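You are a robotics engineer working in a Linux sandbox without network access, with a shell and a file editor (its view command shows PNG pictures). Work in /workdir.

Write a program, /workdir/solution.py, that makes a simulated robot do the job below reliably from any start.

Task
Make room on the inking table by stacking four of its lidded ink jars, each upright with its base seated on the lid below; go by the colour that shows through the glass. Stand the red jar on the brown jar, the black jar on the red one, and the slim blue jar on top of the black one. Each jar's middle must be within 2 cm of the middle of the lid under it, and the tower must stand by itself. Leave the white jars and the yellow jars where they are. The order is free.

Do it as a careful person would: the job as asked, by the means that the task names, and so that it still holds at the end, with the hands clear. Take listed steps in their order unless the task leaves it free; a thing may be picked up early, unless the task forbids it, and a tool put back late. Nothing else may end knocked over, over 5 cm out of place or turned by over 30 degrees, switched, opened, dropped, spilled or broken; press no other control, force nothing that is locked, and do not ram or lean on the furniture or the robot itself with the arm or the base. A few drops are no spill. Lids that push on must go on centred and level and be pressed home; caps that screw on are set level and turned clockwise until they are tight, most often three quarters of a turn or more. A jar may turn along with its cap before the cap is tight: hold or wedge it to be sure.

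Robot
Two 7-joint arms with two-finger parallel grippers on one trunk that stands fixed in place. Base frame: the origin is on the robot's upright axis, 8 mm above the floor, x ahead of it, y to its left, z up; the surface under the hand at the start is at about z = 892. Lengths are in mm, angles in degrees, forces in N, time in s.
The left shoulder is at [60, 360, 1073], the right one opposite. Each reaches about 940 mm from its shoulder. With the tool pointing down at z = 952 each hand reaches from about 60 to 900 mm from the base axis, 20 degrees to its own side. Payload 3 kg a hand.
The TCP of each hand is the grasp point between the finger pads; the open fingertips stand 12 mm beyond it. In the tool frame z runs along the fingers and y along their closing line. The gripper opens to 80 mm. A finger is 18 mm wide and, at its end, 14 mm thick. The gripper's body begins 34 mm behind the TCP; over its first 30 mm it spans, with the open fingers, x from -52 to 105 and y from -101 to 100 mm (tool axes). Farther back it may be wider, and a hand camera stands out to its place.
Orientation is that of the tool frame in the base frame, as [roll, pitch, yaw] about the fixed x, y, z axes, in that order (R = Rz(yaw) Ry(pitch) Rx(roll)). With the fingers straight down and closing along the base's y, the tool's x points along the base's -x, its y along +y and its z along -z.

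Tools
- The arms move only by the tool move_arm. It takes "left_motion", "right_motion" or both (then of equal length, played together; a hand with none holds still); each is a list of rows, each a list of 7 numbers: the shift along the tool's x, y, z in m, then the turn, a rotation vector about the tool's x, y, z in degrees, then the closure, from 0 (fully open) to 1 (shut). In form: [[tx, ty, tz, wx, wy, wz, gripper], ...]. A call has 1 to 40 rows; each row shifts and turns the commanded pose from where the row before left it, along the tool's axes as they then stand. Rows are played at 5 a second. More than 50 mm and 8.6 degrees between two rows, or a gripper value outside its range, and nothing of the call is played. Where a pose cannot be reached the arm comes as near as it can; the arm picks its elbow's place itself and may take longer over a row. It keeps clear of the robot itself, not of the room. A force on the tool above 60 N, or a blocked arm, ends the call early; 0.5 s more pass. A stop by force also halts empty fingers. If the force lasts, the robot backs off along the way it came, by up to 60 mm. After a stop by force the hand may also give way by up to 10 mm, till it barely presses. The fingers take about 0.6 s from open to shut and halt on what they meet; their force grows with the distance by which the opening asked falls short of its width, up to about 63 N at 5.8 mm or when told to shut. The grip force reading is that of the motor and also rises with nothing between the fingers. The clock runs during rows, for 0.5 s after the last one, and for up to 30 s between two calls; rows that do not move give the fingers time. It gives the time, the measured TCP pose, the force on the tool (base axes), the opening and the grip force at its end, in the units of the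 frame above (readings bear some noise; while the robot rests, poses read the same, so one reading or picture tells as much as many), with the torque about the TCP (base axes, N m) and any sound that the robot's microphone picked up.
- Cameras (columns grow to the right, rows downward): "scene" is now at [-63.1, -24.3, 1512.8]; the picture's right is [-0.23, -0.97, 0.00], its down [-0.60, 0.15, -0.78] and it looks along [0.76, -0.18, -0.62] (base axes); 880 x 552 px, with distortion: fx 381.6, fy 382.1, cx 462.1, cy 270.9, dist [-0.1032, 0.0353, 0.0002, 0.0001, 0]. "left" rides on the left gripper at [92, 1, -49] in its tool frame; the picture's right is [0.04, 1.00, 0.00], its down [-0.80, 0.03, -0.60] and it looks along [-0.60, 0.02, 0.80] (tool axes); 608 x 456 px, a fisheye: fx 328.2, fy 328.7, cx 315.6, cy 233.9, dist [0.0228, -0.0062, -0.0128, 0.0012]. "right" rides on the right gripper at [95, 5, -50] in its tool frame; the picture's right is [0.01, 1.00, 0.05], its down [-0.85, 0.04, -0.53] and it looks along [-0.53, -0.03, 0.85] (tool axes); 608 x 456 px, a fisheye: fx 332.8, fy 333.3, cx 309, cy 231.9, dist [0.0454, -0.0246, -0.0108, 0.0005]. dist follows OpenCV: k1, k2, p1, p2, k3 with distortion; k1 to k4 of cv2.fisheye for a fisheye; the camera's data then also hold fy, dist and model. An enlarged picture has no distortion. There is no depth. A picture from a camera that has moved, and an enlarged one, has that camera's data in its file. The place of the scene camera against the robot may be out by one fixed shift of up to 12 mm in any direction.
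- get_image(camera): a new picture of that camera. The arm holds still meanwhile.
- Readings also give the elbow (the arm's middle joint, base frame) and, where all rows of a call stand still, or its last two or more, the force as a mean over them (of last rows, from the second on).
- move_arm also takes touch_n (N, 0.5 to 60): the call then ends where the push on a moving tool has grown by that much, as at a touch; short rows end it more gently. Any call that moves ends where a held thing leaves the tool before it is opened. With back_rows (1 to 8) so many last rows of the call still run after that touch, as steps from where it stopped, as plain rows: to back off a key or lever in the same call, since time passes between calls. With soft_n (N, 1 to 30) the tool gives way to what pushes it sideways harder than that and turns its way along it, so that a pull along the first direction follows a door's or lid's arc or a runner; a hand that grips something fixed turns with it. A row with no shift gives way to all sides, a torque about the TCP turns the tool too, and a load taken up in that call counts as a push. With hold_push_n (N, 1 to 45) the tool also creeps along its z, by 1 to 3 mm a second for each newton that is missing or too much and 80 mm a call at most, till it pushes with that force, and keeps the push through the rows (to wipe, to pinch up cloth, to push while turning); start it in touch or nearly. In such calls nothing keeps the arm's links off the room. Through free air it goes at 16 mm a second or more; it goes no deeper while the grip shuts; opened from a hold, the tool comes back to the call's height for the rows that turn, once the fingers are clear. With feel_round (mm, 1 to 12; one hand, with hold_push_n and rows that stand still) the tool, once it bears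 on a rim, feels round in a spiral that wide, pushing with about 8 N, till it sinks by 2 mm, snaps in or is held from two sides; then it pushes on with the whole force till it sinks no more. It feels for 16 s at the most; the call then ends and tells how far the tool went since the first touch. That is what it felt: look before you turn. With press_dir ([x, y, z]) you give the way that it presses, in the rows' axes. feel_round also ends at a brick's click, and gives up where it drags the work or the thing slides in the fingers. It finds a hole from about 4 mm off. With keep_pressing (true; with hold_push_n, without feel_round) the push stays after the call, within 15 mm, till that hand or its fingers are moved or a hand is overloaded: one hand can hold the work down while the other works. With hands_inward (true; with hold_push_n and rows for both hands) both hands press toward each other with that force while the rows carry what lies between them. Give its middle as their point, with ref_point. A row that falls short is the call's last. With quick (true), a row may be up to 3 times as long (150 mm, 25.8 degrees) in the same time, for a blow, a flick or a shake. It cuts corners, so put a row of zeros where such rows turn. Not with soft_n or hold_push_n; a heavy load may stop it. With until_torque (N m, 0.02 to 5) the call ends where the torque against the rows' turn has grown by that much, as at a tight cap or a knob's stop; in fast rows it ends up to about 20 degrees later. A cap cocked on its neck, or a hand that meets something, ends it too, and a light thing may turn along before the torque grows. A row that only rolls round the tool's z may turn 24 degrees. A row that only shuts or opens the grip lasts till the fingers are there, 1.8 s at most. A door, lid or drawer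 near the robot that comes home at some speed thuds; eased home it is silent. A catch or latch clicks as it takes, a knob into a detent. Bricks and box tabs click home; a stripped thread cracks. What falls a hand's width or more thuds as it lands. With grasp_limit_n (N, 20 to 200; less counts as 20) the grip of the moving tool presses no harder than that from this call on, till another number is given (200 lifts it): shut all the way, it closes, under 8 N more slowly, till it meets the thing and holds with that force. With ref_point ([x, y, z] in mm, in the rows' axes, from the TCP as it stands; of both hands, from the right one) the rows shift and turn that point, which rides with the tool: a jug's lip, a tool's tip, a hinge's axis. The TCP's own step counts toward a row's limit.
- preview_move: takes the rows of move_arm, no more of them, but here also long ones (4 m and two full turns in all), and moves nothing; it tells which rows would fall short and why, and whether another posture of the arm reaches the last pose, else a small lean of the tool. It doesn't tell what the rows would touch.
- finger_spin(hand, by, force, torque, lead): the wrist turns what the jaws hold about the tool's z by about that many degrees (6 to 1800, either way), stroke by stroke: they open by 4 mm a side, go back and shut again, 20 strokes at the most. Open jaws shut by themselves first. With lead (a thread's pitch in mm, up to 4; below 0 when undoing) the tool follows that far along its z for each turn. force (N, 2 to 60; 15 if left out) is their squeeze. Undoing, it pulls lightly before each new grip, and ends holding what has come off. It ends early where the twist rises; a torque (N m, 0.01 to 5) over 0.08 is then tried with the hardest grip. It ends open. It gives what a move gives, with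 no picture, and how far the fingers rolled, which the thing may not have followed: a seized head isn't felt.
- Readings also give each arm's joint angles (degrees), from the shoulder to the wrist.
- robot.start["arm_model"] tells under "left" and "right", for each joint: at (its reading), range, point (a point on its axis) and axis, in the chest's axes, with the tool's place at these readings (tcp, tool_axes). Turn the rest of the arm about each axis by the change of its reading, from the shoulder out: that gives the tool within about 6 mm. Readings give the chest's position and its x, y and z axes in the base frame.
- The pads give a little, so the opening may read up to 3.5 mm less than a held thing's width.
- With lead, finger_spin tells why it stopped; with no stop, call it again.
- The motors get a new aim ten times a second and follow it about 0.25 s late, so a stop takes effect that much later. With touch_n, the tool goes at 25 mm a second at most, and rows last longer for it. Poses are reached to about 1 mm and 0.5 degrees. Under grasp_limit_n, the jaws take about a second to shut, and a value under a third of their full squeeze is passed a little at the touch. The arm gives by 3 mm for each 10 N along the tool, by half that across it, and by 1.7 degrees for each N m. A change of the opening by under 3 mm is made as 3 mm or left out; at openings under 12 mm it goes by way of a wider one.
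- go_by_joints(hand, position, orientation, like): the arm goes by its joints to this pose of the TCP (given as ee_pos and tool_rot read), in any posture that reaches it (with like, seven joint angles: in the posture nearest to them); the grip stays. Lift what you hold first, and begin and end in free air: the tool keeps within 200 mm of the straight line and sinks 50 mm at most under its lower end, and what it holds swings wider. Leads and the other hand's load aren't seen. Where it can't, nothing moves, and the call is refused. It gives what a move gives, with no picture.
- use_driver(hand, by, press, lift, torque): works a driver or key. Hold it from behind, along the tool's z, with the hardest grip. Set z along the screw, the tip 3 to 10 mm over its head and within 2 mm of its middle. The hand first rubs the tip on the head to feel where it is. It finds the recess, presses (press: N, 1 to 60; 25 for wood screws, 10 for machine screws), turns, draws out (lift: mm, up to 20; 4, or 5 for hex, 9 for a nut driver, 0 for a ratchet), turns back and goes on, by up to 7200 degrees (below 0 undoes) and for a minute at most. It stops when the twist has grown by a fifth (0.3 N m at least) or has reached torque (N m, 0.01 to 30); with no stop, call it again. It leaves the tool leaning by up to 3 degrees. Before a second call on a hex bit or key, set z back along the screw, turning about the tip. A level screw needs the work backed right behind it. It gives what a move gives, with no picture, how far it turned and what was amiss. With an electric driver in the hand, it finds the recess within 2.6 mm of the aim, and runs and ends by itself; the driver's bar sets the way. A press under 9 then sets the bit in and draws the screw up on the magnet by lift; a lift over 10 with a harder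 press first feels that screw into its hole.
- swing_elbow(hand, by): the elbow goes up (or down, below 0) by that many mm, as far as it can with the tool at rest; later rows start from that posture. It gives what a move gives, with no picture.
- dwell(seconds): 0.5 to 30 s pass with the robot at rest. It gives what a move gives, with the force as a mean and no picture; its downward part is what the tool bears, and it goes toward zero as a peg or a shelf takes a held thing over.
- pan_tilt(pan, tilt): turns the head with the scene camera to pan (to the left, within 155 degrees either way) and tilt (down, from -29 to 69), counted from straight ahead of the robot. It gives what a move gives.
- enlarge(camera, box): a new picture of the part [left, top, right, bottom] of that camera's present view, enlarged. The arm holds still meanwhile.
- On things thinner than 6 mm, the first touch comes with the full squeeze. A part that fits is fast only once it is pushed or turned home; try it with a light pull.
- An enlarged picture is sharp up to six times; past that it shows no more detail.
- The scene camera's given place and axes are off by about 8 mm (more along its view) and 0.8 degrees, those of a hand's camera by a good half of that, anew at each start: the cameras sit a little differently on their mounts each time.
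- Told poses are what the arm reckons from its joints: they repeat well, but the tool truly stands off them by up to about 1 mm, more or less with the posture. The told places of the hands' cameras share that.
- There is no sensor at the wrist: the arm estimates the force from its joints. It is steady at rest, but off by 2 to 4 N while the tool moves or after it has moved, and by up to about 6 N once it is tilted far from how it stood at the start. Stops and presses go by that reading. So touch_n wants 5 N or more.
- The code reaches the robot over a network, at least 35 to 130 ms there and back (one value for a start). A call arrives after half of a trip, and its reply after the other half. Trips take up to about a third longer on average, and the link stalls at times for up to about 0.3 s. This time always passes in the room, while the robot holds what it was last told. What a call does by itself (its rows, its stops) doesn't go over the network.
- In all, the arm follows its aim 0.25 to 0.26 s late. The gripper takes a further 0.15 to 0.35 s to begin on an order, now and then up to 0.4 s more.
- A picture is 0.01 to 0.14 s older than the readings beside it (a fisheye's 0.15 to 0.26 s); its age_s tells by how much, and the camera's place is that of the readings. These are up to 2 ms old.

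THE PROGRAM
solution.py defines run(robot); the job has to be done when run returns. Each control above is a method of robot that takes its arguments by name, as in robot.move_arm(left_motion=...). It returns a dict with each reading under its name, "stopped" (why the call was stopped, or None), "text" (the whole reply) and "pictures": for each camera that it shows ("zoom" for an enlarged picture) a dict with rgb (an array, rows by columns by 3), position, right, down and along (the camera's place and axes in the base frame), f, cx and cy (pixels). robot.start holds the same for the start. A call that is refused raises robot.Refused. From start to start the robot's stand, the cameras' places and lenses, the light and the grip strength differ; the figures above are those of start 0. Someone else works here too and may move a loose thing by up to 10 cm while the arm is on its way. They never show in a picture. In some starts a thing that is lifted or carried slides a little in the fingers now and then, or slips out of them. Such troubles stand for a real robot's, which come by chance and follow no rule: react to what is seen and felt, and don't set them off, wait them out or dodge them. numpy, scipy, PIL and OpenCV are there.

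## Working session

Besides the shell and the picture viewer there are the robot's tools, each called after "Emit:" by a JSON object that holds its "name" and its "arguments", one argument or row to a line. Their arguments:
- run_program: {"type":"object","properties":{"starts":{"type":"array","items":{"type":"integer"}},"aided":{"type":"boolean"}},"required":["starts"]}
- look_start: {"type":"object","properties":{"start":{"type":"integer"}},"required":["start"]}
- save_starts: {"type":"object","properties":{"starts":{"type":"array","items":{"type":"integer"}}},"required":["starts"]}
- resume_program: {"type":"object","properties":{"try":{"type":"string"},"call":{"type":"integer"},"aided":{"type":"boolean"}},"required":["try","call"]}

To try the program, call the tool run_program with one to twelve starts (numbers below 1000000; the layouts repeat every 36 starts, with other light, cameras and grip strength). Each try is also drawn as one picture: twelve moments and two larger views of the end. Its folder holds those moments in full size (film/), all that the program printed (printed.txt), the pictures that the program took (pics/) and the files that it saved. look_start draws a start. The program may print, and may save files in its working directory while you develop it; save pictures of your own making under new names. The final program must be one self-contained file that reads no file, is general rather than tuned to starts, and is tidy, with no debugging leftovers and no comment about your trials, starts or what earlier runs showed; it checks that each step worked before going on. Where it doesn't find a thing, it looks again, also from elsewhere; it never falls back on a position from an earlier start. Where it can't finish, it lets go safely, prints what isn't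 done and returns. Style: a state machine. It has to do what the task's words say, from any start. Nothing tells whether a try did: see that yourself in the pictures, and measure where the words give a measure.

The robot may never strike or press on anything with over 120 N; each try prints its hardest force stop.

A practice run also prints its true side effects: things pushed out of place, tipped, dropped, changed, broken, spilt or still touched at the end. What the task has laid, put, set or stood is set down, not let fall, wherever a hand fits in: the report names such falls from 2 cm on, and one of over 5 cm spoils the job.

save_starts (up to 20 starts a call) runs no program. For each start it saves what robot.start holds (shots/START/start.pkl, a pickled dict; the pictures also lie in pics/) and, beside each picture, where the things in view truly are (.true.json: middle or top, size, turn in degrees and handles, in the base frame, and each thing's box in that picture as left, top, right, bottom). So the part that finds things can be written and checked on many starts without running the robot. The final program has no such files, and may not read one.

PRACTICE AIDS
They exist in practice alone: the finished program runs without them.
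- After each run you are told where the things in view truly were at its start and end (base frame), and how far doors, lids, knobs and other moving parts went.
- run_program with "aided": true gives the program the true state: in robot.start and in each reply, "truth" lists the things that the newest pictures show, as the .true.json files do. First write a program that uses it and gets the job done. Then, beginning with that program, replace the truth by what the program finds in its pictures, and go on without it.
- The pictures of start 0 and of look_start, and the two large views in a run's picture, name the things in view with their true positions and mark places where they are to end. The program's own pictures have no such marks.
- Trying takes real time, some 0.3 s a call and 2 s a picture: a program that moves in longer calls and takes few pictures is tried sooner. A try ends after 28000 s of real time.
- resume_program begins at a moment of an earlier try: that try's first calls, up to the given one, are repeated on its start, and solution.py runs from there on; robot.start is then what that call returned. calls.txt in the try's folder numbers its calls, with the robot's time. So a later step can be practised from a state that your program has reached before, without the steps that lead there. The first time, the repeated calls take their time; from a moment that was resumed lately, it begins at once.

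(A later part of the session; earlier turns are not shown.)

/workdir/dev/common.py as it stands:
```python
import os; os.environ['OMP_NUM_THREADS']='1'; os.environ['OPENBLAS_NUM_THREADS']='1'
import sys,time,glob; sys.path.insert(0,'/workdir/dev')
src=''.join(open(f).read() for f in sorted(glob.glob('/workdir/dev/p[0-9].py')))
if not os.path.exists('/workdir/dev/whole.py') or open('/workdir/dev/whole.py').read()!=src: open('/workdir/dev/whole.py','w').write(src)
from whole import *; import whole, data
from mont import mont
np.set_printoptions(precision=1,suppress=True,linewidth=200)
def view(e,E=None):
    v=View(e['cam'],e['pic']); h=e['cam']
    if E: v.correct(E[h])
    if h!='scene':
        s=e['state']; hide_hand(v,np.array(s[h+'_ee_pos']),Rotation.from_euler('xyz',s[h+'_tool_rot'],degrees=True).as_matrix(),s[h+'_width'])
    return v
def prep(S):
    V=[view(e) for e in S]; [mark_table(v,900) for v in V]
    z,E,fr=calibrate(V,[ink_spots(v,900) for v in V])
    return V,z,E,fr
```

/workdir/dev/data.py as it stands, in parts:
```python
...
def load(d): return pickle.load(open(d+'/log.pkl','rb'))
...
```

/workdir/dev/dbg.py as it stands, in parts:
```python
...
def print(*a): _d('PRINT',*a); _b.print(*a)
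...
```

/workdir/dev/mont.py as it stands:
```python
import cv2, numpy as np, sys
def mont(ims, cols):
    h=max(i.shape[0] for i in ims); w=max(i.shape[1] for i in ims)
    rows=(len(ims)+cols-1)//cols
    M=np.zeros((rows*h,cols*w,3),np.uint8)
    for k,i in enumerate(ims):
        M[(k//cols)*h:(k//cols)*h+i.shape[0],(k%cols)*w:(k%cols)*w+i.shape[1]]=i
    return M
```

Emit:
{"name": "run_program", "arguments": {
  "starts": [0,1,2,3,4,5,6,7,8,9,11,17]
}}

```text
start 0: the program ran to its end; ended at 203 s after 113 calls; force stops 0; side effects: none; picture: runs/008_start0/film.png
truly, at the start (base frame, mm): ink jar middle [670.0, -58.0, 921.0], turned -7.0 degrees; ink jar middle [681.0, -192.0, 921.0], turned -19.0 degrees; ink jar middle [831.0, -127.0, 923.0], turned 9.0 degrees; ink jar middle [788.0, 30.0, 928.0], turned 10.0 degrees; lid middle [634.0, -363.0, 957.0], turned 8.0 degrees; ink jar middle [634.0, -363.0, 926.0], turned 8.0 degrees; lid middle [681.0, -192.0, 947.0], turned -19.0 degrees; lid middle [670.0, -58.0, 947.0], turned -7.0 degrees; lid middle [700.0, -408.0, 952.0], turned -26.0 degrees; lid middle [788.0, 30.0, 962.0], turned 10.0 degrees; ink jar middle [700.0, -408.0, 923.0], turned -26.0 degrees; water spray bottle trigger middle [857.0, -398.0, 1072.0], turned to -0.0 degrees (shut 0.0, open 20.0); lid middle [630.0, -593.0, 937.0], turned 21.0 degrees; lid middle [831.0, -127.0, 952.0], turned 9.0 degrees; ink jar middle [630.0, -593.0, 916.0], turned 21.0 degrees; lid middle [850.0, 448.0, 1119.0], turned 31.0 degrees
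truly, at the end (base frame, mm): ink jar middle [681.0, -191.0, 982.0], turned -7.0 degrees; ink jar middle [681.0, -192.0, 921.0], turned -19.0 degrees; ink jar middle [681.0, -192.0, 1046.0], turned 8.0 degrees; ink jar middle [680.0, -190.0, 1118.0], turned 11.0 degrees; lid middle [680.0, -190.0, 1151.0], turned 11.0 degrees; lid middle [681.0, -192.0, 1075.0], turned 8.0 degrees; lid middle [634.0, -363.0, 957.0], turned 8.0 degrees
truly, parts that move: water spray bottle trigger turns from 0 (shut) to 20 (open) degrees: -0 at the start, -0 to -0 on the way, -0 at the end
Done: the red jar stands on the brown one, 2 mm off its middle.
Done: the black jar stands on the red one, 1 mm off its middle.
Done: the blue jar stands on the black one, 3 mm off its middle.

start 1: the program ran to its end; ended at 226 s after 113 calls; force stops 0; side effects: none; picture: runs/008_start1/film.png
truly, at the start (base frame, mm): ink jar middle [614.0, -36.0, 926.0], turned 6.0 degrees; ink jar middle [594.0, -187.0, 926.0], turned 0.0 degrees; ink jar middle [762.0, -108.0, 928.0], turned -6.0 degrees; ink jar middle [718.0, 31.0, 933.0], turned 4.0 degrees; lid middle [565.0, -346.0, 962.0], turned 8.0 degrees; polish bottle middle [759.0, 218.0, 962.0], turned -66.0 degrees; lid middle [631.0, -392.0, 957.0], turned -26.0 degrees; water spray bottle trigger middle [802.0, -328.0, 1077.0], turned to -0.0 degrees (shut 0.0, open 20.0); ink jar middle [565.0, -346.0, 931.0], turned 8.0 degrees; lid middle [788.0, 455.0, 1129.0], turned -9.0 degrees; lid middle [718.0, 31.0, 967.0], turned 4.0 degrees; lid middle [594.0, -187.0, 952.0], turned 0.0 degrees; ink jar middle [631.0, -392.0, 928.0], turned -26.0 degrees; drawing ink bottle middle [788.0, 455.0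, 1015.0], turned -9.0 degrees; lid middle [614.0, -36.0, 952.0], turned 6.0 degrees; lid middle [559.0, -576.0, 942.0], turned 21.0 degrees
truly, at the end (base frame, mm): ink jar middle [595.0, -187.0, 987.0], turned 6.0 degrees; ink jar middle [594.0, -187.0, 926.0], turned 0.0 degrees; ink jar middle [594.0, -189.0, 1051.0], turned -6.0 degrees; ink jar middle [594.0, -189.0, 1122.0], turned 4.0 degrees; lid middle [594.0, -189.0, 1156.0], turned 4.0 degrees; lid middle [594.0, -189.0, 1079.0], turned -6.0 degrees; lid middle [565.0, -346.0, 962.0], turned 8.0 degrees; lid middle [595.0, -187.0, 1013.0], turned 6.0 degrees; lid middle [631.0, -392.0, 957.0], turned -26.0 degrees; ink jar middle [565.0, -346.0, 931.0], turned 8.0 degrees; lid middle [788.0, 455.0, 1129.0], turned -9.0 degrees; lid middle [559.0, -576.0, 942.0], turned 21.0 degrees
truly, parts that move: water spray bottle trigger turns from 0 (shut) to 20 (open) degrees: -0 at the start, -0 to -0 on the way, -0 at the end
Done: the red jar stands on the brown one, 2 mm off its middle.
Done: the black jar stands on the red one, 3 mm off its middle.
Done: the blue jar stands on the black one, 1 mm off its middle.

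start 2: the program ran to its end; ended at 210 s after 113 calls; force stops 0; side effects: none; picture: runs/008_start2/film.png
truly, at the start (base frame, mm): ink jar middle [661.0, 42.0, 920.0], turned 11.0 degrees; ink jar middle [683.0, -127.0, 920.0], turned -18.0 degrees; ink jar middle [815.0, 12.0, 923.0], turned 26.0 degrees; ink jar middle [763.0, 123.0, 928.0], turned 18.0 degrees; lid middle [671.0, -275.0, 956.0], turned 19.0 degrees; ink jar middle [671.0, -275.0, 925.0], turned 19.0 degrees; lid middle [745.0, -308.0, 951.0], turned -15.0 degrees; lid middle [683.0, -127.0, 946.0], turned -18.0 degrees; ink jar middle [745.0, -308.0, 923.0], turned -15.0 degrees; lid middle [661.0, 42.0, 946.0], turned 11.0 degrees; lid middle [709.0, -503.0, 936.0], turned 32.0 degrees; lid middle [763.0, 123.0, 961.0], turned 18.0 degrees; ink jar middle [709.0, -503.0, 915.0], turned 32.0 degrees; beige rag middle [848.0, -415.0, 900.0], its own corners [[832.0, -523.0, 892.0], [926.0, -505.0, 893.0], [879.0, -356.0, 898.0], [736.0, -352.0, 894.0]], 73% lying open; lid middle [814.0, 12.0, 951.0], turned 26.0 degrees; lid middle [720.0, 560.0, 1104.0], turned 39.0 degrees
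truly, at the end (base frame, mm): ink jar middle [684.0, -127.0, 982.0], turned -34.0 degrees; ink jar middle [683.0, -127.0, 920.0], turned -18.0 degrees; ink jar middle [684.0, -127.0, 1046.0], turned 26.0 degrees; ink jar middle [683.0, -128.0, 1117.0], turned 19.0 degrees; lid middle [720.0, 560.0, 1104.0], turned 39.0 degrees; lid middle [683.0, -128.0, 1151.0], turned 19.0 degrees
truly, parts that move: water spray bottle trigger turns from 0 (shut) to 20 (open) degrees: -0 at the start, -0 to -0 on the way, -0 at the end
Done: the red jar stands on the brown one, 2 mm off its middle.
Done: the black jar stands on the red one, 1 mm off its middle.
Done: the blue jar stands on the black one, 2 mm off its middle.

start 3: the program ran to its end; ended at 249 s after 113 calls; force stops 0; side effects: none; picture: runs/008_start3/film.png
truly, at the start (base frame, mm): ink jar middle [661.0, -28.0, 936.0], turned 8.0 degrees; ink jar middle [666.0, -176.0, 936.0], turned -10.0 degrees; ink jar middle [819.0, -105.0, 939.0], turned -17.0 degrees; ink jar middle [775.0, 34.0, 944.0], turned 0.0 degrees; lid middle [624.0, -348.0, 972.0], turned 10.0 degrees; ink jar middle [624.0, -348.0, 941.0], turned 10.0 degrees; lid middle [691.0, -391.0, 967.0], turned -24.0 degrees; lid middle [666.0, -176.0, 962.0], turned -10.0 degrees; ink jar middle [691.0, -391.0, 939.0], turned -24.0 degrees; lid middle [661.0, -28.0, 962.0], turned 8.0 degrees; lid middle [775.0, 34.0, 977.0], turned 0.0 degrees; lid middle [627.0, -578.0, 952.0], turned 23.0 degrees; ink jar middle [627.0, -578.0, 931.0], turned 23.0 degrees; water spray bottle trigger middle [890.0, -342.0, 1087.0], turned to -0.0 degrees (shut 0.0, open 20.0); lid middle [820.0, 467.0, 1148.0], turned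 38.0 degrees; lid middle [819.0, -105.0, 967.0], turned -17.0 degrees
truly, at the end (base frame, mm): ink jar middle [665.0, -177.0, 998.0], turned -21.0 degrees; ink jar middle [666.0, -176.0, 936.0], turned -10.0 degrees; ink jar middle [664.0, -177.0, 1062.0], turned -20.0 degrees; ink jar middle [664.0, -176.0, 1133.0], turned 0.0 degrees; lid middle [664.0, -176.0, 1167.0], turned 0.0 degrees; lid middle [664.0, -177.0, 1090.0], turned -20.0 degrees; lid middle [624.0, -348.0, 972.0], turned 10.0 degrees; ink jar middle [624.0, -348.0, 941.0], turned 10.0 degrees
truly, parts that move: water spray bottle trigger turns from 0 (shut) to 20 (open) degrees: -0 at the start, -0 to -0 on the way, -0 at the end
Done: the red jar stands on the brown one, 1 mm off its middle.
Done: the black jar stands on the red one, 0 mm off its middle.
Done: the blue jar stands on the black one, 2 mm off its middle.

start 4: the program ran to its end; ended at 216 s after 113 calls; force stops 0; side effects: none; picture: runs/008_start4/film.png
truly, at the start (base frame, mm): ink jar middle [610.0, -32.0, 931.0], turned -2.0 degrees; ink jar middle [615.0, -188.0, 931.0], turned -3.0 degrees; ink jar middle [784.0, -106.0, 933.0], turned -1.0 degrees; ink jar middle [724.0, 53.0, 938.0], turned -5.0 degrees; lid middle [576.0, -351.0, 967.0], turned 10.0 degrees; lid middle [643.0, -395.0, 962.0], turned -24.0 degrees; ink jar middle [576.0, -351.0, 936.0], turned 10.0 degrees; lid middle [610.0, -32.0, 957.0], turned -2.0 degrees; lid middle [615.0, -188.0, 957.0], turned -3.0 degrees; ink jar middle [643.0, -395.0, 933.0], turned -24.0 degrees; lid middle [724.0, 53.0, 972.0], turned -5.0 degrees; water spray bottle trigger middle [877.0, -441.0, 1082.0], turned to -0.0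 degrees (shut 0.0, open 20.0); lid middle [578.0, -581.0, 947.0], turned 23.0 degrees; water spray bottle middle [867.0, -412.0, 1014.0], turned 108.0 degrees; ink jar middle [578.0, -581.0, 926.0], turned 23.0 degrees; beige rag middle [729.0, -517.0, 910.0], its own corners [[696.0, -620.0, 902.0], [792.0, -618.0, 903.0], [769.0, -463.0, 908.0], [628.0, -437.0, 904.0]], 73% lying open
truly, at the end (base frame, mm): ink jar middle [615.0, -187.0, 992.0], turned -16.0 degrees; ink jar middle [615.0, -188.0, 931.0], turned -3.0 degrees; ink jar middle [614.0, -188.0, 1056.0], turned -2.0 degrees; ink jar middle [613.0, -188.0, 1128.0], turned -5.0 degrees; lid middle [613.0, -188.0, 1161.0], turned -5.0 degrees; lid middle [614.0, -188.0, 1085.0], turned -2.0 degrees; lid middle [576.0, -351.0, 967.0], turned 10.0 degrees; lid middle [757.0, 455.0, 1143.0], turned -56.0 degrees; lid middle [615.0, -187.0, 1018.0], turned -16.0 degrees; lid middle [643.0, -395.0, 962.0], turned -24.0 degrees; ink jar middle [576.0, -351.0, 936.0], turned 10.0 degrees; lid middle [578.0, -581.0, 947.0], turned 23.0 degrees
truly, parts that move: water spray bottle trigger turns from 0 (shut) to 20 (open) degrees: -0 at the start, -0 to -0 on the way, -0 at the end
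Done: the red jar stands on the brown one, 1 mm off its middle.
Done: the black jar stands on the red one, 1 mm off its middle.
Done: the blue jar stands on the black one, 1 mm off its middle.

start 5: the program ran to its end; ended at 208 s after 113 calls; force stops 0; side effects: none; picture: runs/008_start5/film.png
truly, at the start (base frame, mm): ink jar middle [646.0, -103.0, 929.0], turned 8.0 degrees; ink jar middle [660.0, -265.0, 929.0], turned -8.0 degrees; ink jar middle [830.0, -167.0, 931.0], turned -3.0 degrees; ink jar middle [775.0, -33.0, 936.0], turned -8.0 degrees; hard ground bottle middle [621.0, 90.0, 970.0], turned -44.0 degrees; lid middle [610.0, -415.0, 965.0], turned 6.0 degrees; ink jar middle [610.0, -415.0, 934.0], turned 6.0 degrees; lid middle [660.0, -265.0, 955.0], turned -8.0 degrees; lid middle [646.0, -103.0, 955.0], turned 8.0 degrees; lid middle [675.0, -463.0, 960.0], turned -28.0 degrees; lid middle [775.0, -33.0, 970.0], turned -8.0 degrees; ink jar middle [675.0, -463.0, 931.0], turned -28.0 degrees; lid middle [598.0, -645.0, 945.0], turned 19.0 degrees; lid middle [846.0, 392.0, 1127.0], turned 41.0 degrees; ink jar middle [598.0, -645.0, 924.0], turned 19.0 degrees; lid middle [830.0, -167.0, 960.0], turned -3.0 degrees
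truly, at the end (base frame, mm): ink jar middle [659.0, -264.0, 990.0], turned -7.0 degrees; ink jar middle [660.0, -265.0, 929.0], turned -8.0 degrees; ink jar middle [658.0, -266.0, 1054.0], turned -18.0 degrees; ink jar middle [658.0, -267.0, 1126.0], turned -9.0 degrees; lid middle [658.0, -267.0, 1159.0], turned -9.0 degrees; lid middle [658.0, -266.0, 1083.0], turned -18.0 degrees; lid middle [610.0, -415.0, 965.0], turned 6.0 degrees; lid middle [659.0, -265.0, 1016.0], turned -7.0 degrees; ink jar middle [610.0, -415.0, 934.0], turned 6.0 degrees
truly, parts that move: water spray bottle trigger turns from 0 (shut) to 20 (open) degrees: -0 at the start, -0 to -0 on the way, -0 at the end
Done: the red jar stands on the brown one, 1 mm off its middle.
Done: the black jar stands on the red one, 3 mm off its middle.
Done: the blue jar stands on the black one, 1 mm off its middle.

start 6: the program ran to its end; ended at 289 s after 144 calls; force stops 0; side effects: none; picture: runs/008_start6/film.png
truly, at the start (base frame, mm): ink jar middle [668.0, 91.0, 937.0], turned 23.0 degrees; ink jar middle [695.0, -60.0, 937.0], turned 3.0 degrees; ink jar middle [830.0, 51.0, 939.0], turned 3.0 degrees; ink jar middle [778.0, 164.0, 944.0], turned 20.0 degrees; lid middle [681.0, -236.0, 973.0], turned 18.0 degrees; lid middle [695.0, -60.0, 963.0], turned 3.0 degrees; ink jar middle [681.0, -236.0, 942.0], turned 18.0 degrees; lid middle [755.0, -270.0, 968.0], turned -16.0 degrees; lid middle [668.0, 91.0, 963.0], turned 23.0 degrees; ink jar middle [755.0, -270.0, 939.0], turned -16.0 degrees; lid middle [778.0, 164.0, 978.0], turned 20.0 degrees; lid middle [742.0, 588.0, 1131.0], turned -28.0 degrees; lid middle [830.0, 51.0, 968.0], turned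 3.0 degrees; lid middle [717.0, -464.0, 953.0], turned 31.0 degrees; drawing ink bottle middle [742.0, 588.0, 1022.0], turned -28.0 degrees; water spray bottle trigger middle [1000.0, -242.0, 1088.0], turned to -0.0 degrees (shut 0.0, open 20.0)
truly, at the end (base frame, mm): ink jar middle [694.0, -61.0, 998.0], turned 23.0 degrees; ink jar middle [695.0, -60.0, 937.0], turned 3.0 degrees; ink jar middle [695.0, -60.0, 1062.0], turned 3.0 degrees; ink jar middle [694.0, -61.0, 1134.0], turned 20.0 degrees; lid middle [742.0, 588.0, 1131.0], turned -28.0 degrees
truly, parts that move: water spray bottle trigger turns from 0 (shut) to 20 (open) degrees: -0 at the start, -0 to -0 on the way, -0 at the end
Done: the red jar stands on the brown one, 1 mm off its middle.
Done: the black jar stands on the red one, 1 mm off its middle.
Done: the blue jar stands on the black one, 1 mm off its middle.

start 7: the program ran to its end; ended at 210 s after 113 calls; force stops 0; side effects: none; picture: runs/008_start7/film.png
truly, at the start (base frame, mm): ink jar middle [590.0, -99.0, 928.0], turned -12.0 degrees; ink jar middle [615.0, -248.0, 928.0], turned -18.0 degrees; ink jar middle [750.0, -167.0, 930.0], turned -23.0 degrees; ink jar middle [720.0, -30.0, 935.0], turned -1.0 degrees; lid middle [555.0, -406.0, 964.0], turned 6.0 degrees; lid middle [615.0, -248.0, 954.0], turned -18.0 degrees; ink jar middle [555.0, -406.0, 933.0], turned 6.0 degrees; lid middle [620.0, -454.0, 959.0], turned -28.0 degrees; foil roll middle [604.0, 52.0, 959.0], turned -96.0 degrees; ink jar middle [620.0, -454.0, 930.0], turned -28.0 degrees; lid middle [590.0, -99.0, 954.0], turned -12.0 degrees; lid middle [720.0, -30.0, 969.0], turned -1.0 degrees; water spray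 bottle trigger middle [802.0, -449.0, 1079.0], turned to -0.0 degrees (shut 0.0, open 20.0); lid middle [750.0, -167.0, 959.0], turned -23.0 degrees; lid middle [543.0, -636.0, 944.0], turned 19.0 degrees; lid middle [794.0, 391.0, 1129.0], turned 32.0 degrees
truly, at the end (base frame, mm): ink jar middle [615.0, -249.0, 989.0], turned -42.0 degrees; ink jar middle [615.0, -248.0, 928.0], turned -18.0 degrees; ink jar middle [614.0, -248.0, 1053.0], turned -23.0 degrees; ink jar middle [613.0, -248.0, 1125.0], turned -15.0 degrees; lid middle [613.0, -248.0, 1158.0], turned -15.0 degrees; lid middle [614.0, -248.0, 1082.0], turned -23.0 degrees; lid middle [555.0, -406.0, 964.0], turned 6.0 degrees; lid middle [615.0, -249.0, 1015.0], turned -42.0 degrees; ink jar middle [555.0, -406.0, 933.0], turned 6.0 degrees; lid middle [620.0, -454.0, 959.0], turned -28.0 degrees; lid middle [794.0, 391.0, 1129.0], turned 32.0 degrees; lid middle [615.0, -248.0, 954.0], turned -18.0 degrees
truly, parts that move: water spray bottle trigger turns from 0 (shut) to 20 (open) degrees: -0 at the start, -0 to -0 on the way, -0 at the end
Done: the red jar stands on the brown one, 0 mm off its middle.
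Done: the black jar stands on the red one, 1 mm off its middle.
Done: the blue jar stands on the black one, 1 mm off its middle.

start 8: the program ran to its end; ended at 225 s after 113 calls; force stops 0; side effects: none; picture: runs/008_start8/film.png
truly, at the start (base frame, mm): ink jar middle [633.0, 14.0, 937.0], turned 20.0 degrees; ink jar middle [667.0, -127.0, 937.0], turned 12.0 degrees; ink jar middle [810.0, -9.0, 939.0], turned -14.0 degrees; ink jar middle [750.0, 103.0, 944.0], turned 17.0 degrees; alcohol can middle [768.0, 304.0, 1002.0], turned 42.0 degrees; lid middle [750.0, 103.0, 978.0], turned 17.0 degrees; lid middle [649.0, -296.0, 973.0], turned 18.0 degrees; ink jar middle [649.0, -296.0, 942.0], turned 18.0 degrees; lid middle [633.0, 14.0, 963.0], turned 20.0 degrees; lid middle [667.0, -127.0, 963.0], turned 12.0 degrees; lid middle [722.0, -330.0, 968.0], turned -17.0 degrees; lid middle [711.0, 535.0, 1122.0], turned -49.0 degrees; lid middle [810.0, -9.0, 968.0], turned -14.0 degrees; ink jar middle [722.0, -330.0, 939.0], turned -17.0 degrees; drawing ink bottle middle [711.0, 535.0, 1017.0], turned -49.0 degrees; lid middle [682.0, -524.0, 953.0], turned 30.0 degrees
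truly, at the end (base frame, mm): ink jar middle [665.0, -128.0, 998.0], turned 5.0 degrees; ink jar middle [667.0, -127.0, 937.0], turned 12.0 degrees; ink jar middle [666.0, -129.0, 1062.0], turned -14.0 degrees; ink jar middle [666.0, -129.0, 1134.0], turned 16.0 degrees; lid middle [711.0, 535.0, 1122.0], turned -49.0 degrees; lid middle [666.0, -129.0, 1167.0], turned 16.0 degrees; lid middle [649.0, -296.0, 973.0], turned 18.0 degrees; lid middle [666.0, -129.0, 1091.0], turned -14.0 degrees
truly, parts that move: water spray bottle trigger turns from 0 (shut) to 20 (open) degrees: -0 at the start, -0 to -0 on the way, -0 at the end
Done: the red jar stands on the brown one, 1 mm off its middle.
Done: the black jar stands on the red one, 1 mm off its middle.
Done: the blue jar stands on the black one, 1 mm off its middle.

start 9: the program ran to its end; ended at 449 s after 276 calls; force stops 0; side effects: caddy jar tipped; table jar8 tipped; caddy jar was dropped, not set down; picture: runs/008_start9/film.png
truly, at the start (base frame, mm): ink jar middle [677.0, -96.0, 932.0], turned -12.0 degrees; ink jar middle [674.0, -257.0, 932.0], turned -31.0 degrees; ink jar middle [828.0, -158.0, 934.0], turned -19.0 degrees; ink jar middle [787.0, -4.0, 939.0], turned 12.0 degrees; lid middle [634.0, -402.0, 968.0], turned 9.0 degrees; lid middle [674.0, -257.0, 958.0], turned -31.0 degrees; ink jar middle [634.0, -402.0, 937.0], turned 9.0 degrees; lid middle [701.0, -447.0, 963.0], turned -26.0 degrees; ink jar middle [701.0, -447.0, 934.0], turned -26.0 degrees; lid middle [677.0, -96.0, 958.0], turned -12.0 degrees; lid middle [845.0, 407.0, 1130.0], turned 13.0 degrees; lid middle [787.0, -4.0, 973.0], turned 12.0 degrees; water spray bottle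 trigger middle [851.0, -433.0, 1083.0], turned to -0.0 degrees (shut 0.0, open 20.0); lid middle [631.0, -632.0, 948.0], turned 21.0 degrees; ink jar middle [631.0, -632.0, 927.0], turned 21.0 degrees; lid middle [828.0, -158.0, 963.0], turned -19.0 degrees
truly, at the end (base frame, mm): ink jar middle [671.0, -253.0, 993.0], turned -28.0 degrees; ink jar middle [673.0, -253.0, 932.0], turned -31.0 degrees; ink jar middle [701.0, -393.0, 933.0], turned 102.0 degrees; ink jar middle [213.0, 223.0, 29.0], turned -24.0 degrees; lid middle [634.0, -402.0, 968.0], turned 8.0 degrees; lid middle [671.0, -253.0, 1019.0], turned -28.0 degrees
truly, parts that move: water spray bottle trigger turns from 0 (shut) to 20 (open) degrees: -0 at the start, -0 to -0 on the way, -0 at the end
CARRY: the blue jar has slipped
SURVEY: no jar found for black, blue
SURVEY: no jar found for black, blue
SURVEY: no jar found for black, blue
SURVEY: no jar found for black, blue
SURVEY: no jar found for black, blue
SURVEY: no jar found for black, blue
SURVEY: no jar found for black, blue
SURVEY: no jar found for black, blue
SURVEY: no jar found for black, blue
Done: the red jar stands on the brown one, 2 mm off its middle.
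Done: the black jar stands on the red one, 2 mm off its middle.
Done: the blue jar stands on the black one, 16 mm off its middle.

start 11: the program ran to its end; ended at 254 s after 141 calls; force stops 0; side effects: none; picture: runs/008_start11/film.png
truly, at the start (base frame, mm): ink jar middle [682.0, -21.0, 934.0], turned 6.0 degrees; ink jar middle [685.0, -184.0, 934.0], turned -14.0 degrees; ink jar middle [831.0, -70.0, 936.0], turned 2.0 degrees; ink jar middle [807.0, 66.0, 941.0], turned -8.0 degrees; fine grit bottle middle [605.0, 146.0, 970.0], turned 50.0 degrees; lid middle [656.0, -331.0, 970.0], turned 12.0 degrees; ink jar middle [656.0, -331.0, 939.0], turned 12.0 degrees; lid middle [685.0, -184.0, 960.0], turned -14.0 degrees; lid middle [725.0, -372.0, 965.0], turned -23.0 degrees; ink jar middle [725.0, -372.0, 936.0], turned -23.0 degrees; lid middle [807.0, 66.0, 975.0], turned -8.0 degrees; lid middle [682.0, -21.0, 960.0], turned 6.0 degrees; drawing ink bottle middle [827.0, 482.0, 1025.0], turned 57.0 degrees; lid middle [666.0, -561.0, 950.0], turned 25.0 degrees; ink jar middle [666.0, -561.0, 929.0], turned 25.0 degrees; lid middle [831.0, -70.0, 965.0], turned 2.0 degrees
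truly, at the end (base frame, mm): ink jar middle [685.0, -182.0, 995.0], turned -4.0 degrees; ink jar middle [685.0, -184.0, 934.0], turned -14.0 degrees; ink jar middle [685.0, -182.0, 1059.0], turned -16.0 degrees; ink jar middle [684.0, -183.0, 1131.0], turned -2.0 degrees; lid middle [684.0, -183.0, 1164.0], turned -2.0 degrees; lid middle [684.0, -182.0, 1088.0], turned -16.0 degrees; lid middle [656.0, -331.0, 970.0], turned 12.0 degrees
truly, parts that move: water spray bottle trigger turns from 0 (shut) to 20 (open) degrees: -0 at the start, -0 to -0 on the way, -0 at the end
CARRY: the black jar has slipped
Done: the red jar stands on the brown one, 2 mm off its middle.
Done: the black jar stands on the red one, 1 mm off its middle.
Done: the blue jar stands on the black one, 2 mm off its middle.

start 17: the program ran to its end; ended at 213 s after 113 calls; force stops 0; side effects: none; picture: runs/008_start17/film.png
truly, at the start (base frame, mm): ink jar middle [619.0, -37.0, 929.0], turned -15.0 degrees; ink jar middle [630.0, -191.0, 929.0], turned -1.0 degrees; ink jar middle [782.0, -113.0, 932.0], turned -4.0 degrees; ink jar middle [736.0, 39.0, 937.0], turned 5.0 degrees; lid middle [579.0, -350.0, 965.0], turned 8.0 degrees; ink jar middle [579.0, -350.0, 934.0], turned 8.0 degrees; lid middle [646.0, -396.0, 960.0], turned -26.0 degrees; lid middle [630.0, -191.0, 955.0], turned -1.0 degrees; lid middle [782.0, 462.0, 1132.0], turned 53.0 degrees; ink jar middle [646.0, -396.0, 932.0], turned -26.0 degrees; lid middle [736.0, 39.0, 970.0], turned 5.0 degrees; drawing ink bottle middle [782.0, 462.0, 1019.0], turned 53.0 degrees; lid middle [619.0, -37.0, 955.0], turned -15.0 degrees; foil roll middle [803.0, -316.0, 960.0],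 turned 13.0 degrees; lid middle [575.0, -581.0, 945.0], turned 21.0 degrees; water spray bottle trigger middle [875.0, -346.0, 1081.0], turned to -0.0 degrees (shut 0.0, open 20.0)
truly, at the end (base frame, mm): ink jar middle [630.0, -191.0, 991.0], turned -30.0 degrees; ink jar middle [630.0, -191.0, 929.0], turned -1.0 degrees; ink jar middle [629.0, -189.0, 1055.0], turned -4.0 degrees; ink jar middle [627.0, -188.0, 1126.0], turned 5.0 degrees; lid middle [627.0, -188.0, 1160.0], turned 5.0 degrees; lid middle [629.0, -189.0, 1083.0], turned -4.0 degrees; lid middle [579.0, -350.0, 965.0], turned 8.0 degrees; lid middle [782.0, 462.0, 1132.0], turned 53.0 degrees; lid middle [630.0, -191.0, 1017.0], turned -30.0 degrees; lid middle [646.0, -396.0, 960.0], turned -26.0 degrees; ink jar middle [579.0, -350.0, 934.0], turned 8.0 degrees; lid middle [575.0, -581.0, 945.0], turned 21.0 degrees
truly, parts that move: water spray bottle trigger turns from 0 (shut) to 20 (open) degrees: -0 at the start, -0 to -0 on the way, -0 at the end
Done: the red jar stands on the brown one, 0 mm off its middle.
Done: the black jar stands on the red one, 2 mm off its middle.
Done: the blue jar stands on the black one, 4 mm off its middle.
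```

```bash
cd /workdir; for s in 9; do echo == $s; awk '/colour=.blue/{p=1} p' runs/008_start$s/dbg.txt | cut -c1-230 | head -40; done; echo == 11;  awk '/colour=.black/{p=1} p' runs/008_start11/dbg.txt | cut -c1-230 | head -28; echo == 6; grep -E "plan_transfer|PRINT" runs/008_start6/dbg.txt | cut -c1-260; grep -h "slide" runs/008_*/dbg.txt | sort | uniq -c | awk '{$1=$1};1' | grep -vE "\[ ?-?[01]\.[0-9]? +-?[01]\.[0-9]? +-?[01]\.[0-9]? ?\] like 0.[5-9]"
```

```text
== 9
   plan_transfer -> (Transfer(colour='blue', onto='black', seat=array([ 670. , -257. , 1092.8]), hand='right', pick=array([787.2,  -4.4, 949.9,  45. ,  15. ]), place=array([ 670. , -257. , 1138.7,   45. ,   15. ])), np.float64(0.0
STATE approach 137.5
    152.4 right 23 [ 788.3   -5.6 1007.    44.7   15.1] F [-0.2, -0.7, 0.4] w 80.0 0.0 elb [ 19.3 -38.5  -9.2]  
STATE grasp 152.4
   pic 35 right []
   fit 0.55 [1. 2. 0.]
   confirm -> [-0.1  0.4  0. ]
    159.0 right 36 [787.5  -3.9 950.1  45.   14.9] F [0.7, -0.4, 2.6] w 80.0 0.1 elb [ 21.5 -44.7 -10.9] stopped in row 29 (right hand): the force on the tool changed by as mu 
    160.2 right 3 [786.5  -3.9 952.2  45.   14.9] F [0.3, -0.5, 0.8] w 80.0 0.0 elb [ 21.5 -45.5 -10.9]  
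    161.9 right 4 [786.4  -3.9 952.   45.3  14.9] F [0.9, 0.0, 0.4] w 51.2 44.3 elb [ 22.3 -45.3 -10.8]  
   pic 36 right []
STATE carry 161.9
    163.6 right 5 [ 786.3   -4.  1008.1   45.3   14.9] F [-0.1, -1.6, -0.7] w 50.7 42.0 elb [ 20.1 -40.8 -10.2]  
   pic 37 right []
   slide [ 0.2  0.2 -1. ] like 0.47
    170.3 right 29 [ 669.6 -257.4 1177.1   45.    15.2] F [0.7, -2.3, 1.2] w 50.7 41.5 elb [ 1.1 -5.4 -0.2]  
STATE set_down 170.3
   pic 38 right []
   slide [-0.7 -0.7 -0.3] like 0.41
   fit 0.55 [1. 0. 0.]
   confirm -> [ 0.4 -0.1  0. ]
    171.8 right 3 [ 670.6 -256.3 1176.8   44.9   14.8] F [-0.4, -1.1, -0.9] w 50.7 41.5 elb [-0.1 -5.9 -0.7]  
    176.2 right 27 [ 669.7 -257.2 1141.4   45.    15.2] F [1.3, 0.6, 1.9] w 50.7 41.7 elb [ 1.3 -7.1 -1.2] stopped in row 20 (right hand): the force on the tool changed by as mu 
   lower -> 0.375062656704813
STATE release 176.2
    178.0 right 4 [ 669.7 -257.2 1141.4   44.9   15.2] F [1.0, 0.7, 1.5] w 79.7 0.1 elb [ 1.4 -7.1 -1.2]  
STATE withdraw 178.0
    179.6 right 5 [ 669.6 -257.5 1199.    44.9   15.4] F [1.2, -0.5, -0.3] w 79.7 0.1 elb [ 0.5 -3.9 -0.8]  
    182.8 right 13 [ 400.3 -399.8 1320.7   42.1   18. ] F [0.1, -1.4, -0.2] w 79.7 0.0 elb [ 6.9 21.1 -0.5]  
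STATE survey 182.8
   calibrate -> (904.6084503414819, {'left': array([-1.4,  0.9,  4.6, -0.6, -0.3, -0.1]), 'right': array([ 1.1, -2.5, -6.9, -0.8, -0.3,  0.4]), 'scene': array([ 0.3, -8. , 13.2, -0.1,  0.6, -0.4])}, 0.9614035087719298)
   find_jars -> {'blue': [ 658.2 -247.2 1170.6]  r21.5 h75.6, 'black': [ 670.2 -257.2 1094. ]  r25.0 h65.0, 'red': [ 672.2 -258.2 1028.1]  r25.0 h60.6, 'brown': [ 674.2 -258.2  966.6]  r25.5 h61.2}
STATE plan 198.3
   plan_transfer -> (Transfer(colour='blue', onto='black', seat=array([ 670.2, -257.2, 1094. ]), hand='right', pick=array([ 658.2, -247.2, 1136.3,   45. ,    0. ]), place=array([ 670.2, -257.2, 1135.3,   45. ,    0. ])), np.float6
STATE approach 198.3
    210.5 right 15 [ 658.8 -247.9 1194.3   45.     0.2] F [-0.1, -0.8, 0.6] w 79.7 0.1 elb [  9.7 -38.6  -3.6]  
STATE grasp 210.5
   pic 48 right []
   fit 0.62 [1. 0. 0.]
   confirm -> [ 0.3 -0.2  0. ]
== 11
   plan_transfer -> (Transfer(colour='black', onto='red', seat=array([ 684.4, -182.8, 1028.9]), hand='right', pick=array([831.8, -70.2, 945.3,  60. ,  20. ]), place=array([ 684.4, -182.8, 1067.3,   45. ,   20. ])), np.float64(0.12
STATE approach 78.3
    94.5 right 22 [ 832.5  -71.6 1003.8   59.8   20.1] F [0.6, -2.4, -0.2] w 79.9 0.1 elb [ 19.4 -54.7 -18. ]  
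STATE grasp 94.5
   pic 22 right []
   fit 0.56 [1. 3. 0.]
   confirm -> [-0.2  0.4  0. ]
    101.7 right 36 [831.5 -70.3 944.1  60.3  20.1] F [0.8, -2.2, 1.7] w 79.9 0.1 elb [ 21.3 -62.9 -21.9] stopped in row 32 (right hand): the force on the tool changed by as mu 
    102.8 right 3 [831.6 -69.2 946.5  60.   19.9] F [0.1, -2.5, -0.9] w 79.9 0.0 elb [ 20.4 -61.6 -20.8]  
    104.6 right 4 [831.4 -69.1 946.4  59.9  19.8] F [-0.1, -2.6, -0.3] w 59.5 34.5 elb [ 20.4 -61.7 -20.8]  
   pic 23 right []
STATE carry 104.6
    106.2 right 5 [ 831.6  -69.7 1002.4   59.8   19.7] F [-0.5, -2.2, 0.2] w 0.0 24.2 elb [ 20.1 -53.5 -18.6] stopped in row 4 (right hand): the held thing left the tool; the comma 
PRINT CARRY: the black jar has slipped
STATE put_back 106.2
    107.6 right 4 [ 831.5  -69.6 1002.3   59.8   19.8] F [-0.6, -2.2, 0.2] w 0.0 23.8 elb [ 20.3 -53.4 -19. ]  
STATE withdraw 107.6
    109.5 right 4 [ 831.5  -69.6 1002.3   59.8   19.8] F [-0.5, -2.0, 0.2] w 79.9 0.1 elb [ 20.3 -53.4 -19. ]  
    111.1 right 5 [ 822.2  -73.6 1061.1   59.8   19.8] F [-1.2, -1.8, -0.9] w 79.9 0.0 elb [ 20.3 -50.7 -17.9]  
    116.1 right 22 [ 399.9 -399.3 1319.8   42.2   17.8] F [0.6, -0.8, -0.2] w 79.9 0.1 elb [36.2 79.4 -7.6]  
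STATE survey 116.1
   calibrate -> (905.910485134475, {'left': array([2.2, 1. , 3. , 0.4, 0.2, 0. ]), 'right': array([ 1.1, -4.1,  4.2, -0.3, -0.2,  0.1]), 'scene': array([ 6.5, -7. , -7.6, -0. ,  0.1, -0.6])}, 0.9425287356321839)
   find_jars -> {'red': [ 684.2 -182.4 1028.7]  r25.0 h60.6, 'brown': [ 684.2 -185.4  967.3]  r25.0 h60.6, 'blue': [807.8  66.2 981.3]  r21.5 h75.4, 'black': [832.4 -71.8 971.7]  r25.0 h65.8}
STATE plan 132.2
   plan_transfer -> (Transfer(colour='black', onto='red', seat=array([ 684.2, -182.4, 1028.7]), hand='right', pick=array([832.4, -71.8, 944.3,  60. ,  20. ]), place=array([ 684.2, -182.4, 1067.1,   45. ,   20. ])), np.float64(0.12
STATE approach 132.2
    145.7 right 22 [ 832.3  -69.7 1003.3   60.2   20. ] F [0.2, -2.0, -0.2] w 79.9 0.1 elb [-14.2  58.  -23.2]  
STATE grasp 145.7
== 6
   plan_transfer -> (Transfer(colour='red', onto='brown', seat=array([695.6, -58.8, 969.4]), hand='left', pick=array([668.2,  92.2, 938. , -15. ,   5. ]), place=array([695.6, -58.8, 998.4, -15. ,   5. ])), np.float64(0.15788125536008735))
   plan_transfer -> (Transfer(colour='black', onto='red', seat=array([ 694.4,  -61.2, 1031.8]), hand='left', pick=array([831. ,  52. , 947.5, -30. ,  20. ]), place=array([ 694.4,  -61.2, 1070.3,  -30. ,   20. ])), np.float64(0.12866263612817333))
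   plan_transfer -> (Transfer(colour='blue', onto='black', seat=array([ 695.2,  -58.8, 1099.3]), hand='left', pick=array([778.4, 166.2, 955.6, -45. ,  15. ]), place=array([ 695.2,  -58.8, 1145.2,  -45. ,   15. ])), np.float64(0.09014473329316007))
   plan_transfer -> (Transfer(colour='blue', onto='black', seat=array([ 694.4,  -59.8, 1098. ]), hand='right', pick=array([ 684.4,  -68.8, 1142.2,   45. ,    5. ]), place=array([ 694.4,  -59.8, 1141.1,   45. ,    5. ])), np.float64(0.1010979455791324))
PRINT Done: the red jar stands on the brown one, 1 mm off its middle.
PRINT Done: the black jar stands on the red one, 1 mm off its middle.
PRINT Done: the blue jar stands on the black one, 1 mm off its middle.
1 slide [ 0.2 0.2 -1. ] like 0.47
1 slide [ 1.1 0.3 -0.8] like 0.36
1 slide [-0.1 -0.1 -1. ] like 0.47
1 slide [-0.5 -0.9 0.2] like 0.48
1 slide [-0.6 -0.6 -0.5] like 0.34
1 slide [-0.7 -0.7 -0.3] like 0.41
1 slide [0. 0. 0.] like 0.48
```

View /workdir/runs/008_start9/film.png

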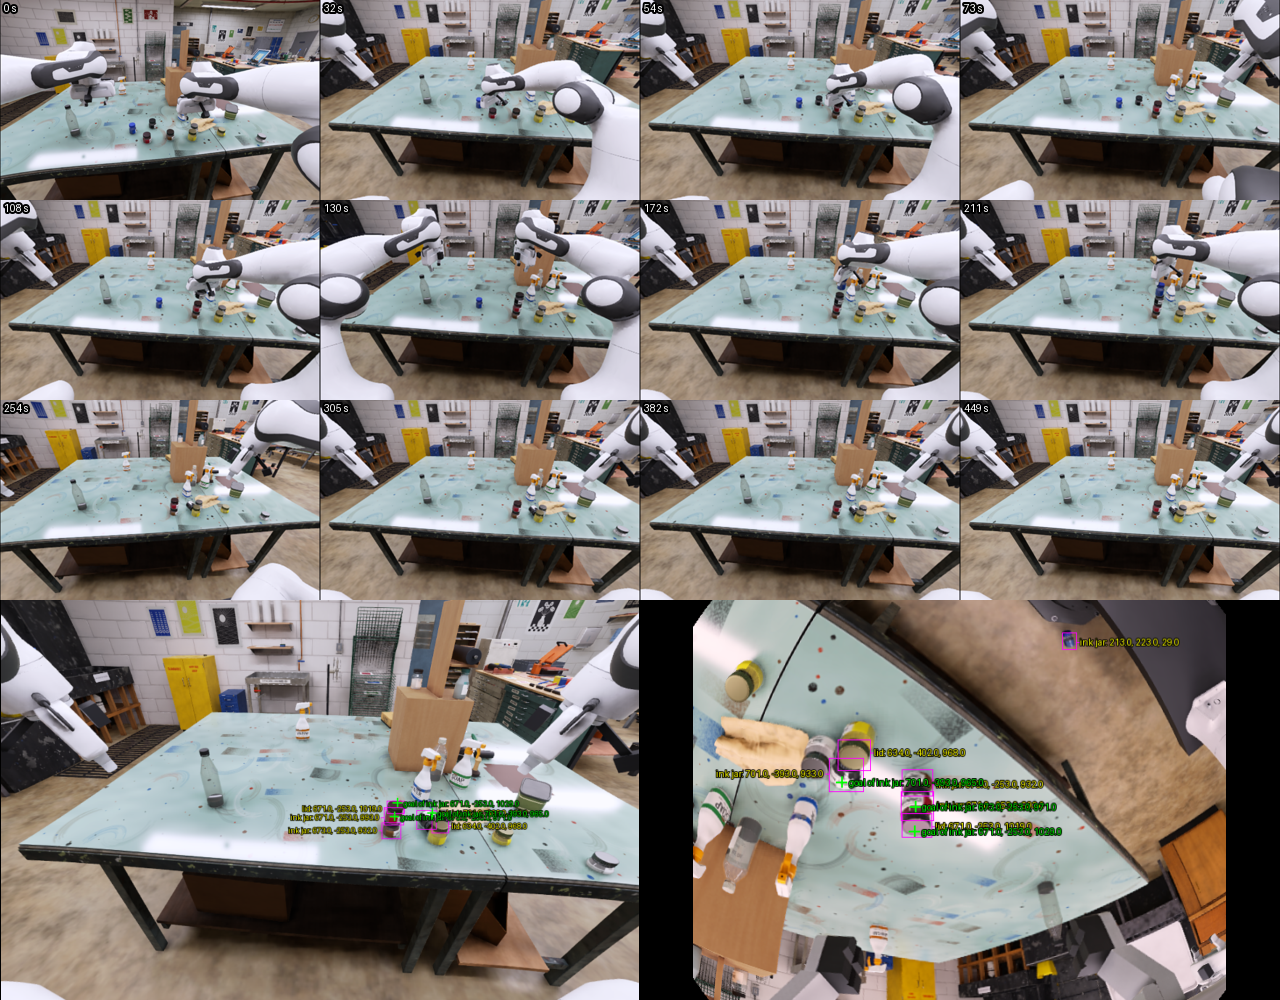

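```bash
cd /workdir; awk '/STATE grasp 210/{p=1} p' runs/008_start9/dbg.txt | cut -c1-200 | head -14; echo == 6; awk '/colour=.blue/{p=1} p' runs/008_start6/dbg.txt | cut -c1-130 | sed -n 8,27p; echo; python - <<'EOF'
import re,glob
for f in sorted(glob.glob('/workdir/runs/00[78]_*/dbg.txt')):
    t=open(f).read(); out=[]
    for b in t.split('plan_transfer')[1:]:
        c=re.search("colour='(\w+)'",b)[1]; l=re.search(r"pick=array\(\[(.*?)\]",b)[1].split(',')[-1].strip()
        w=[m for m in re.findall(r' w ([\d.]+) ([\d.]+)',b) if float(m[0])<70]
        out.append(f"{c} l{l} {w[0][0]}>{w[1][0]}>{w[-1][0]}")
    print(f.split('/')[-2],w[0][1],' | '.join(out))
EOF
grep -n "" runs/008_start9/calls.txt | sed -n 82,100p | cut -c1-150
cd dev; python - <<'EOF'
from common import *
a=data.load('/workdir/runs/008_start9'); b=data.load('/workdir/runs/008_start6')
cv2.imwrite('m0.png',mont([np.uint8(L[i]['pic']['rgb'])[...,::-1] for L in (a,b) for i in (36,37,38)],3))
EOF
```

```text
STATE grasp 210.5
   pic 48 right []
   fit 0.62 [1. 0. 0.]
   confirm -> [ 0.3 -0.2  0. ]
    217.4 right 31 [ 658.5 -247.8 1139.2   45.    -0.2] F [-0.7, -1.0, 1.3] w 79.7 0.0 elb [  9.8 -41.   -4.2]  
    219.4 right 4 [ 658.5 -247.8 1139.2   45.    -0.2] F [-0.8, -0.7, 1.2] w 50.9 44.6 elb [  9.8 -41.   -4.2]  
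   pic 49 right []
STATE carry 219.4
    220.9 right 5 [ 658.2 -247.7 1193.8   45.    -0.2] F [-1.7, -0.5, -0.3] w 40.8 0.1 elb [  8.1 -37.   -3.4] stopped in row 5 (right hand): the held thing left the tool; the comma {'heard': 'thud, t
PRINT CARRY: the blue jar has slipped
STATE put_back 220.9
    222.2 right 4 [ 658.2 -247.9 1193.7   45.    -0.1] F [-1.6, -0.5, -0.5] w 0.0 27.4 elb [  8.5 -36.9  -3.5]  {'heard': 'thud, thud, thud'}
STATE withdraw 222.2
    224.2 right 4 [ 658.2 -247.8 1193.7   45.    -0.1] F [-1.6, -0.5, -0.4] w 79.7 0.0 elb [  8.4 -36.9  -3.5]  
== 6
    184.3 left 35 [778.5 166.7 953.8 -44.9  14.7] F [0.7, -1.2, -0.1] w 79.9 0.0 elb [12.6 49.3 -7.4] stopped in row 31 (left hand
    185.5 left 3 [778.2 167.  955.9 -44.9  15.4] F [0.6, -0.2, 0.7] w 79.9 0.0 elb [12.2 49.7 -7.4]  
    187.3 left 4 [778.4 166.7 955.6 -45.3  15.4] F [1.0, 0.2, 0.3] w 51.5 21.6 elb [12.6 50.9 -7.2]  
   pic 36 left []
STATE carry 187.3
    189.1 left 5 [ 777.9  166.3 1013.7  -45.3   15.4] F [-0.5, -1.0, -1.5] w 51.5 21.2 elb [12.2 46.1 -6.3]  
   pic 37 left []
   slide [-0.7  0.7 -0.3] like 0.60
    195.6 left 28 [ 696.   -58.4 1184.6  -45.2   15. ] F [0.6, -1.4, -1.1] w 51.5 21.0 elb [19.  25.7 -5.5]  
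STATE set_down 195.6
   pic 38 left []
   slide [0. 0. 0.] like 0.48
   fit 0.61 [0. 1. 0.]
   confirm -> [0.1 0.4 0. ]
    197.1 left 3 [ 695.6  -58.2 1185.1  -44.7   14.7] F [0.1, -0.9, -2.0] w 51.5 21.0 elb [18.5 25.2 -4.8]  
    202.5 left 28 [ 694.7  -57.2 1145.2  -45.2   15.3] F [0.7, -0.2, 0.5] w 51.5 20.5 elb [21.2 29.8 -6. ] stopped in row 24 (left
   lower -> -2.0580095830141545
STATE release 202.5
    204.5 left 4 [ 694.6  -57.2 1145.2  -45.2   15.3] F [0.6, -0.1, 0.4] w 79.9 0.0 elb [21.3 29.8 -6.1]  
STATE withdraw 204.5

007_start10 26.9 red l5. 57.5>57.5>57.5 | black l10. 57.8>57.8>57.8 | blue l25. 51.3>51.3>51.3
007_start12 30.6 red l-5. 59.1>59.1>59.1 | black l10. 58.5>58.5>58.5 | blue l25. 51.5>51.5>51.5
008_start0 62.5 red l-5. 58.6>58.6>58.6 | black l10. 59.2>59.2>59.2 | blue l15. 50.5>50.5>50.5
008_start1 25.8 red l5. 58.6>58.6>58.6 | black l5. 59.2>59.2>59.2 | blue l0. 51.6>51.6>51.6
008_start11 34.1 red l-10. 59.0>58.3>58.3 | black l20. 59.5>0.0>0.0 | black l20. 59.5>59.5>59.5 | blue l30. 51.1>51.1>49.9
008_start17 49.0 red l10. 57.3>57.3>57.3 | black l5. 58.2>58.2>58.2 | blue l5. 50.5>50.5>50.5
008_start2 22.8 red l10. 59.1>59.1>59.1 | black l20. 59.4>59.4>59.4 | blue l25. 51.5>51.5>51.5
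008_start3 38.8 red l-5. 58.8>58.8>58.8 | black l10. 59.5>59.5>59.5 | blue l15. 50.0>50.0>50.0
008_start4 35.2 red l-5. 59.2>59.2>59.2 | black l5. 59.5>59.5>59.5 | blue l5. 50.9>50.9>50.9
008_start5 37.0 red l-5. 58.9>58.9>58.9 | black l10. 59.4>59.4>59.4 | blue l5. 51.3>51.3>51.3
008_start6 21.0 red l5. 58.7>58.7>58.7 | black l20. 59.4>59.4>59.4 | blue l15. 51.5>51.5>51.5 | blue l5. 51.1>51.1>51.5
008_start7 68.0 red l5. 57.5>57.5>57.5 | black l5. 58.6>58.6>58.6 | blue l0. 49.7>49.7>49.7
008_start8 63.0 red l-5. 58.1>58.1>58.1 | black l20. 59.2>59.2>59.2 | blue l20. 51.3>51.3>51.3
008_start9 44.6 red l-5. 58.9>58.9>58.9 | black l10. 58.2>58.2>57.4 | blue l15. 51.2>50.7>50.7 | blue l0. 50.9>40.8>0.0
82:82 152.4 s move_arm
83:83 152.5 s get_image
84:84 159.0 s move_arm
85:85 160.2 s move_arm
86:86 161.9 s move_arm
87:87 162.0 s get_image
88:88 163.6 s move_arm
89:89 163.7 s get_image
90:90 170.3 s move_arm
91:91 170.3 s get_image
92:92 171.8 s move_arm
93:93 176.2 s move_arm
94:94 178.0 s move_arm
95:95 179.6 s move_arm
96:96 182.8 s move_arm
97:97 183.7 s move_arm
98:98 185.9 s move_arm
99:99 185.9 s get_image
100:100 186.1 s get_image<stdin>:5: SyntaxWarning: invalid escape sequence '\w'
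```

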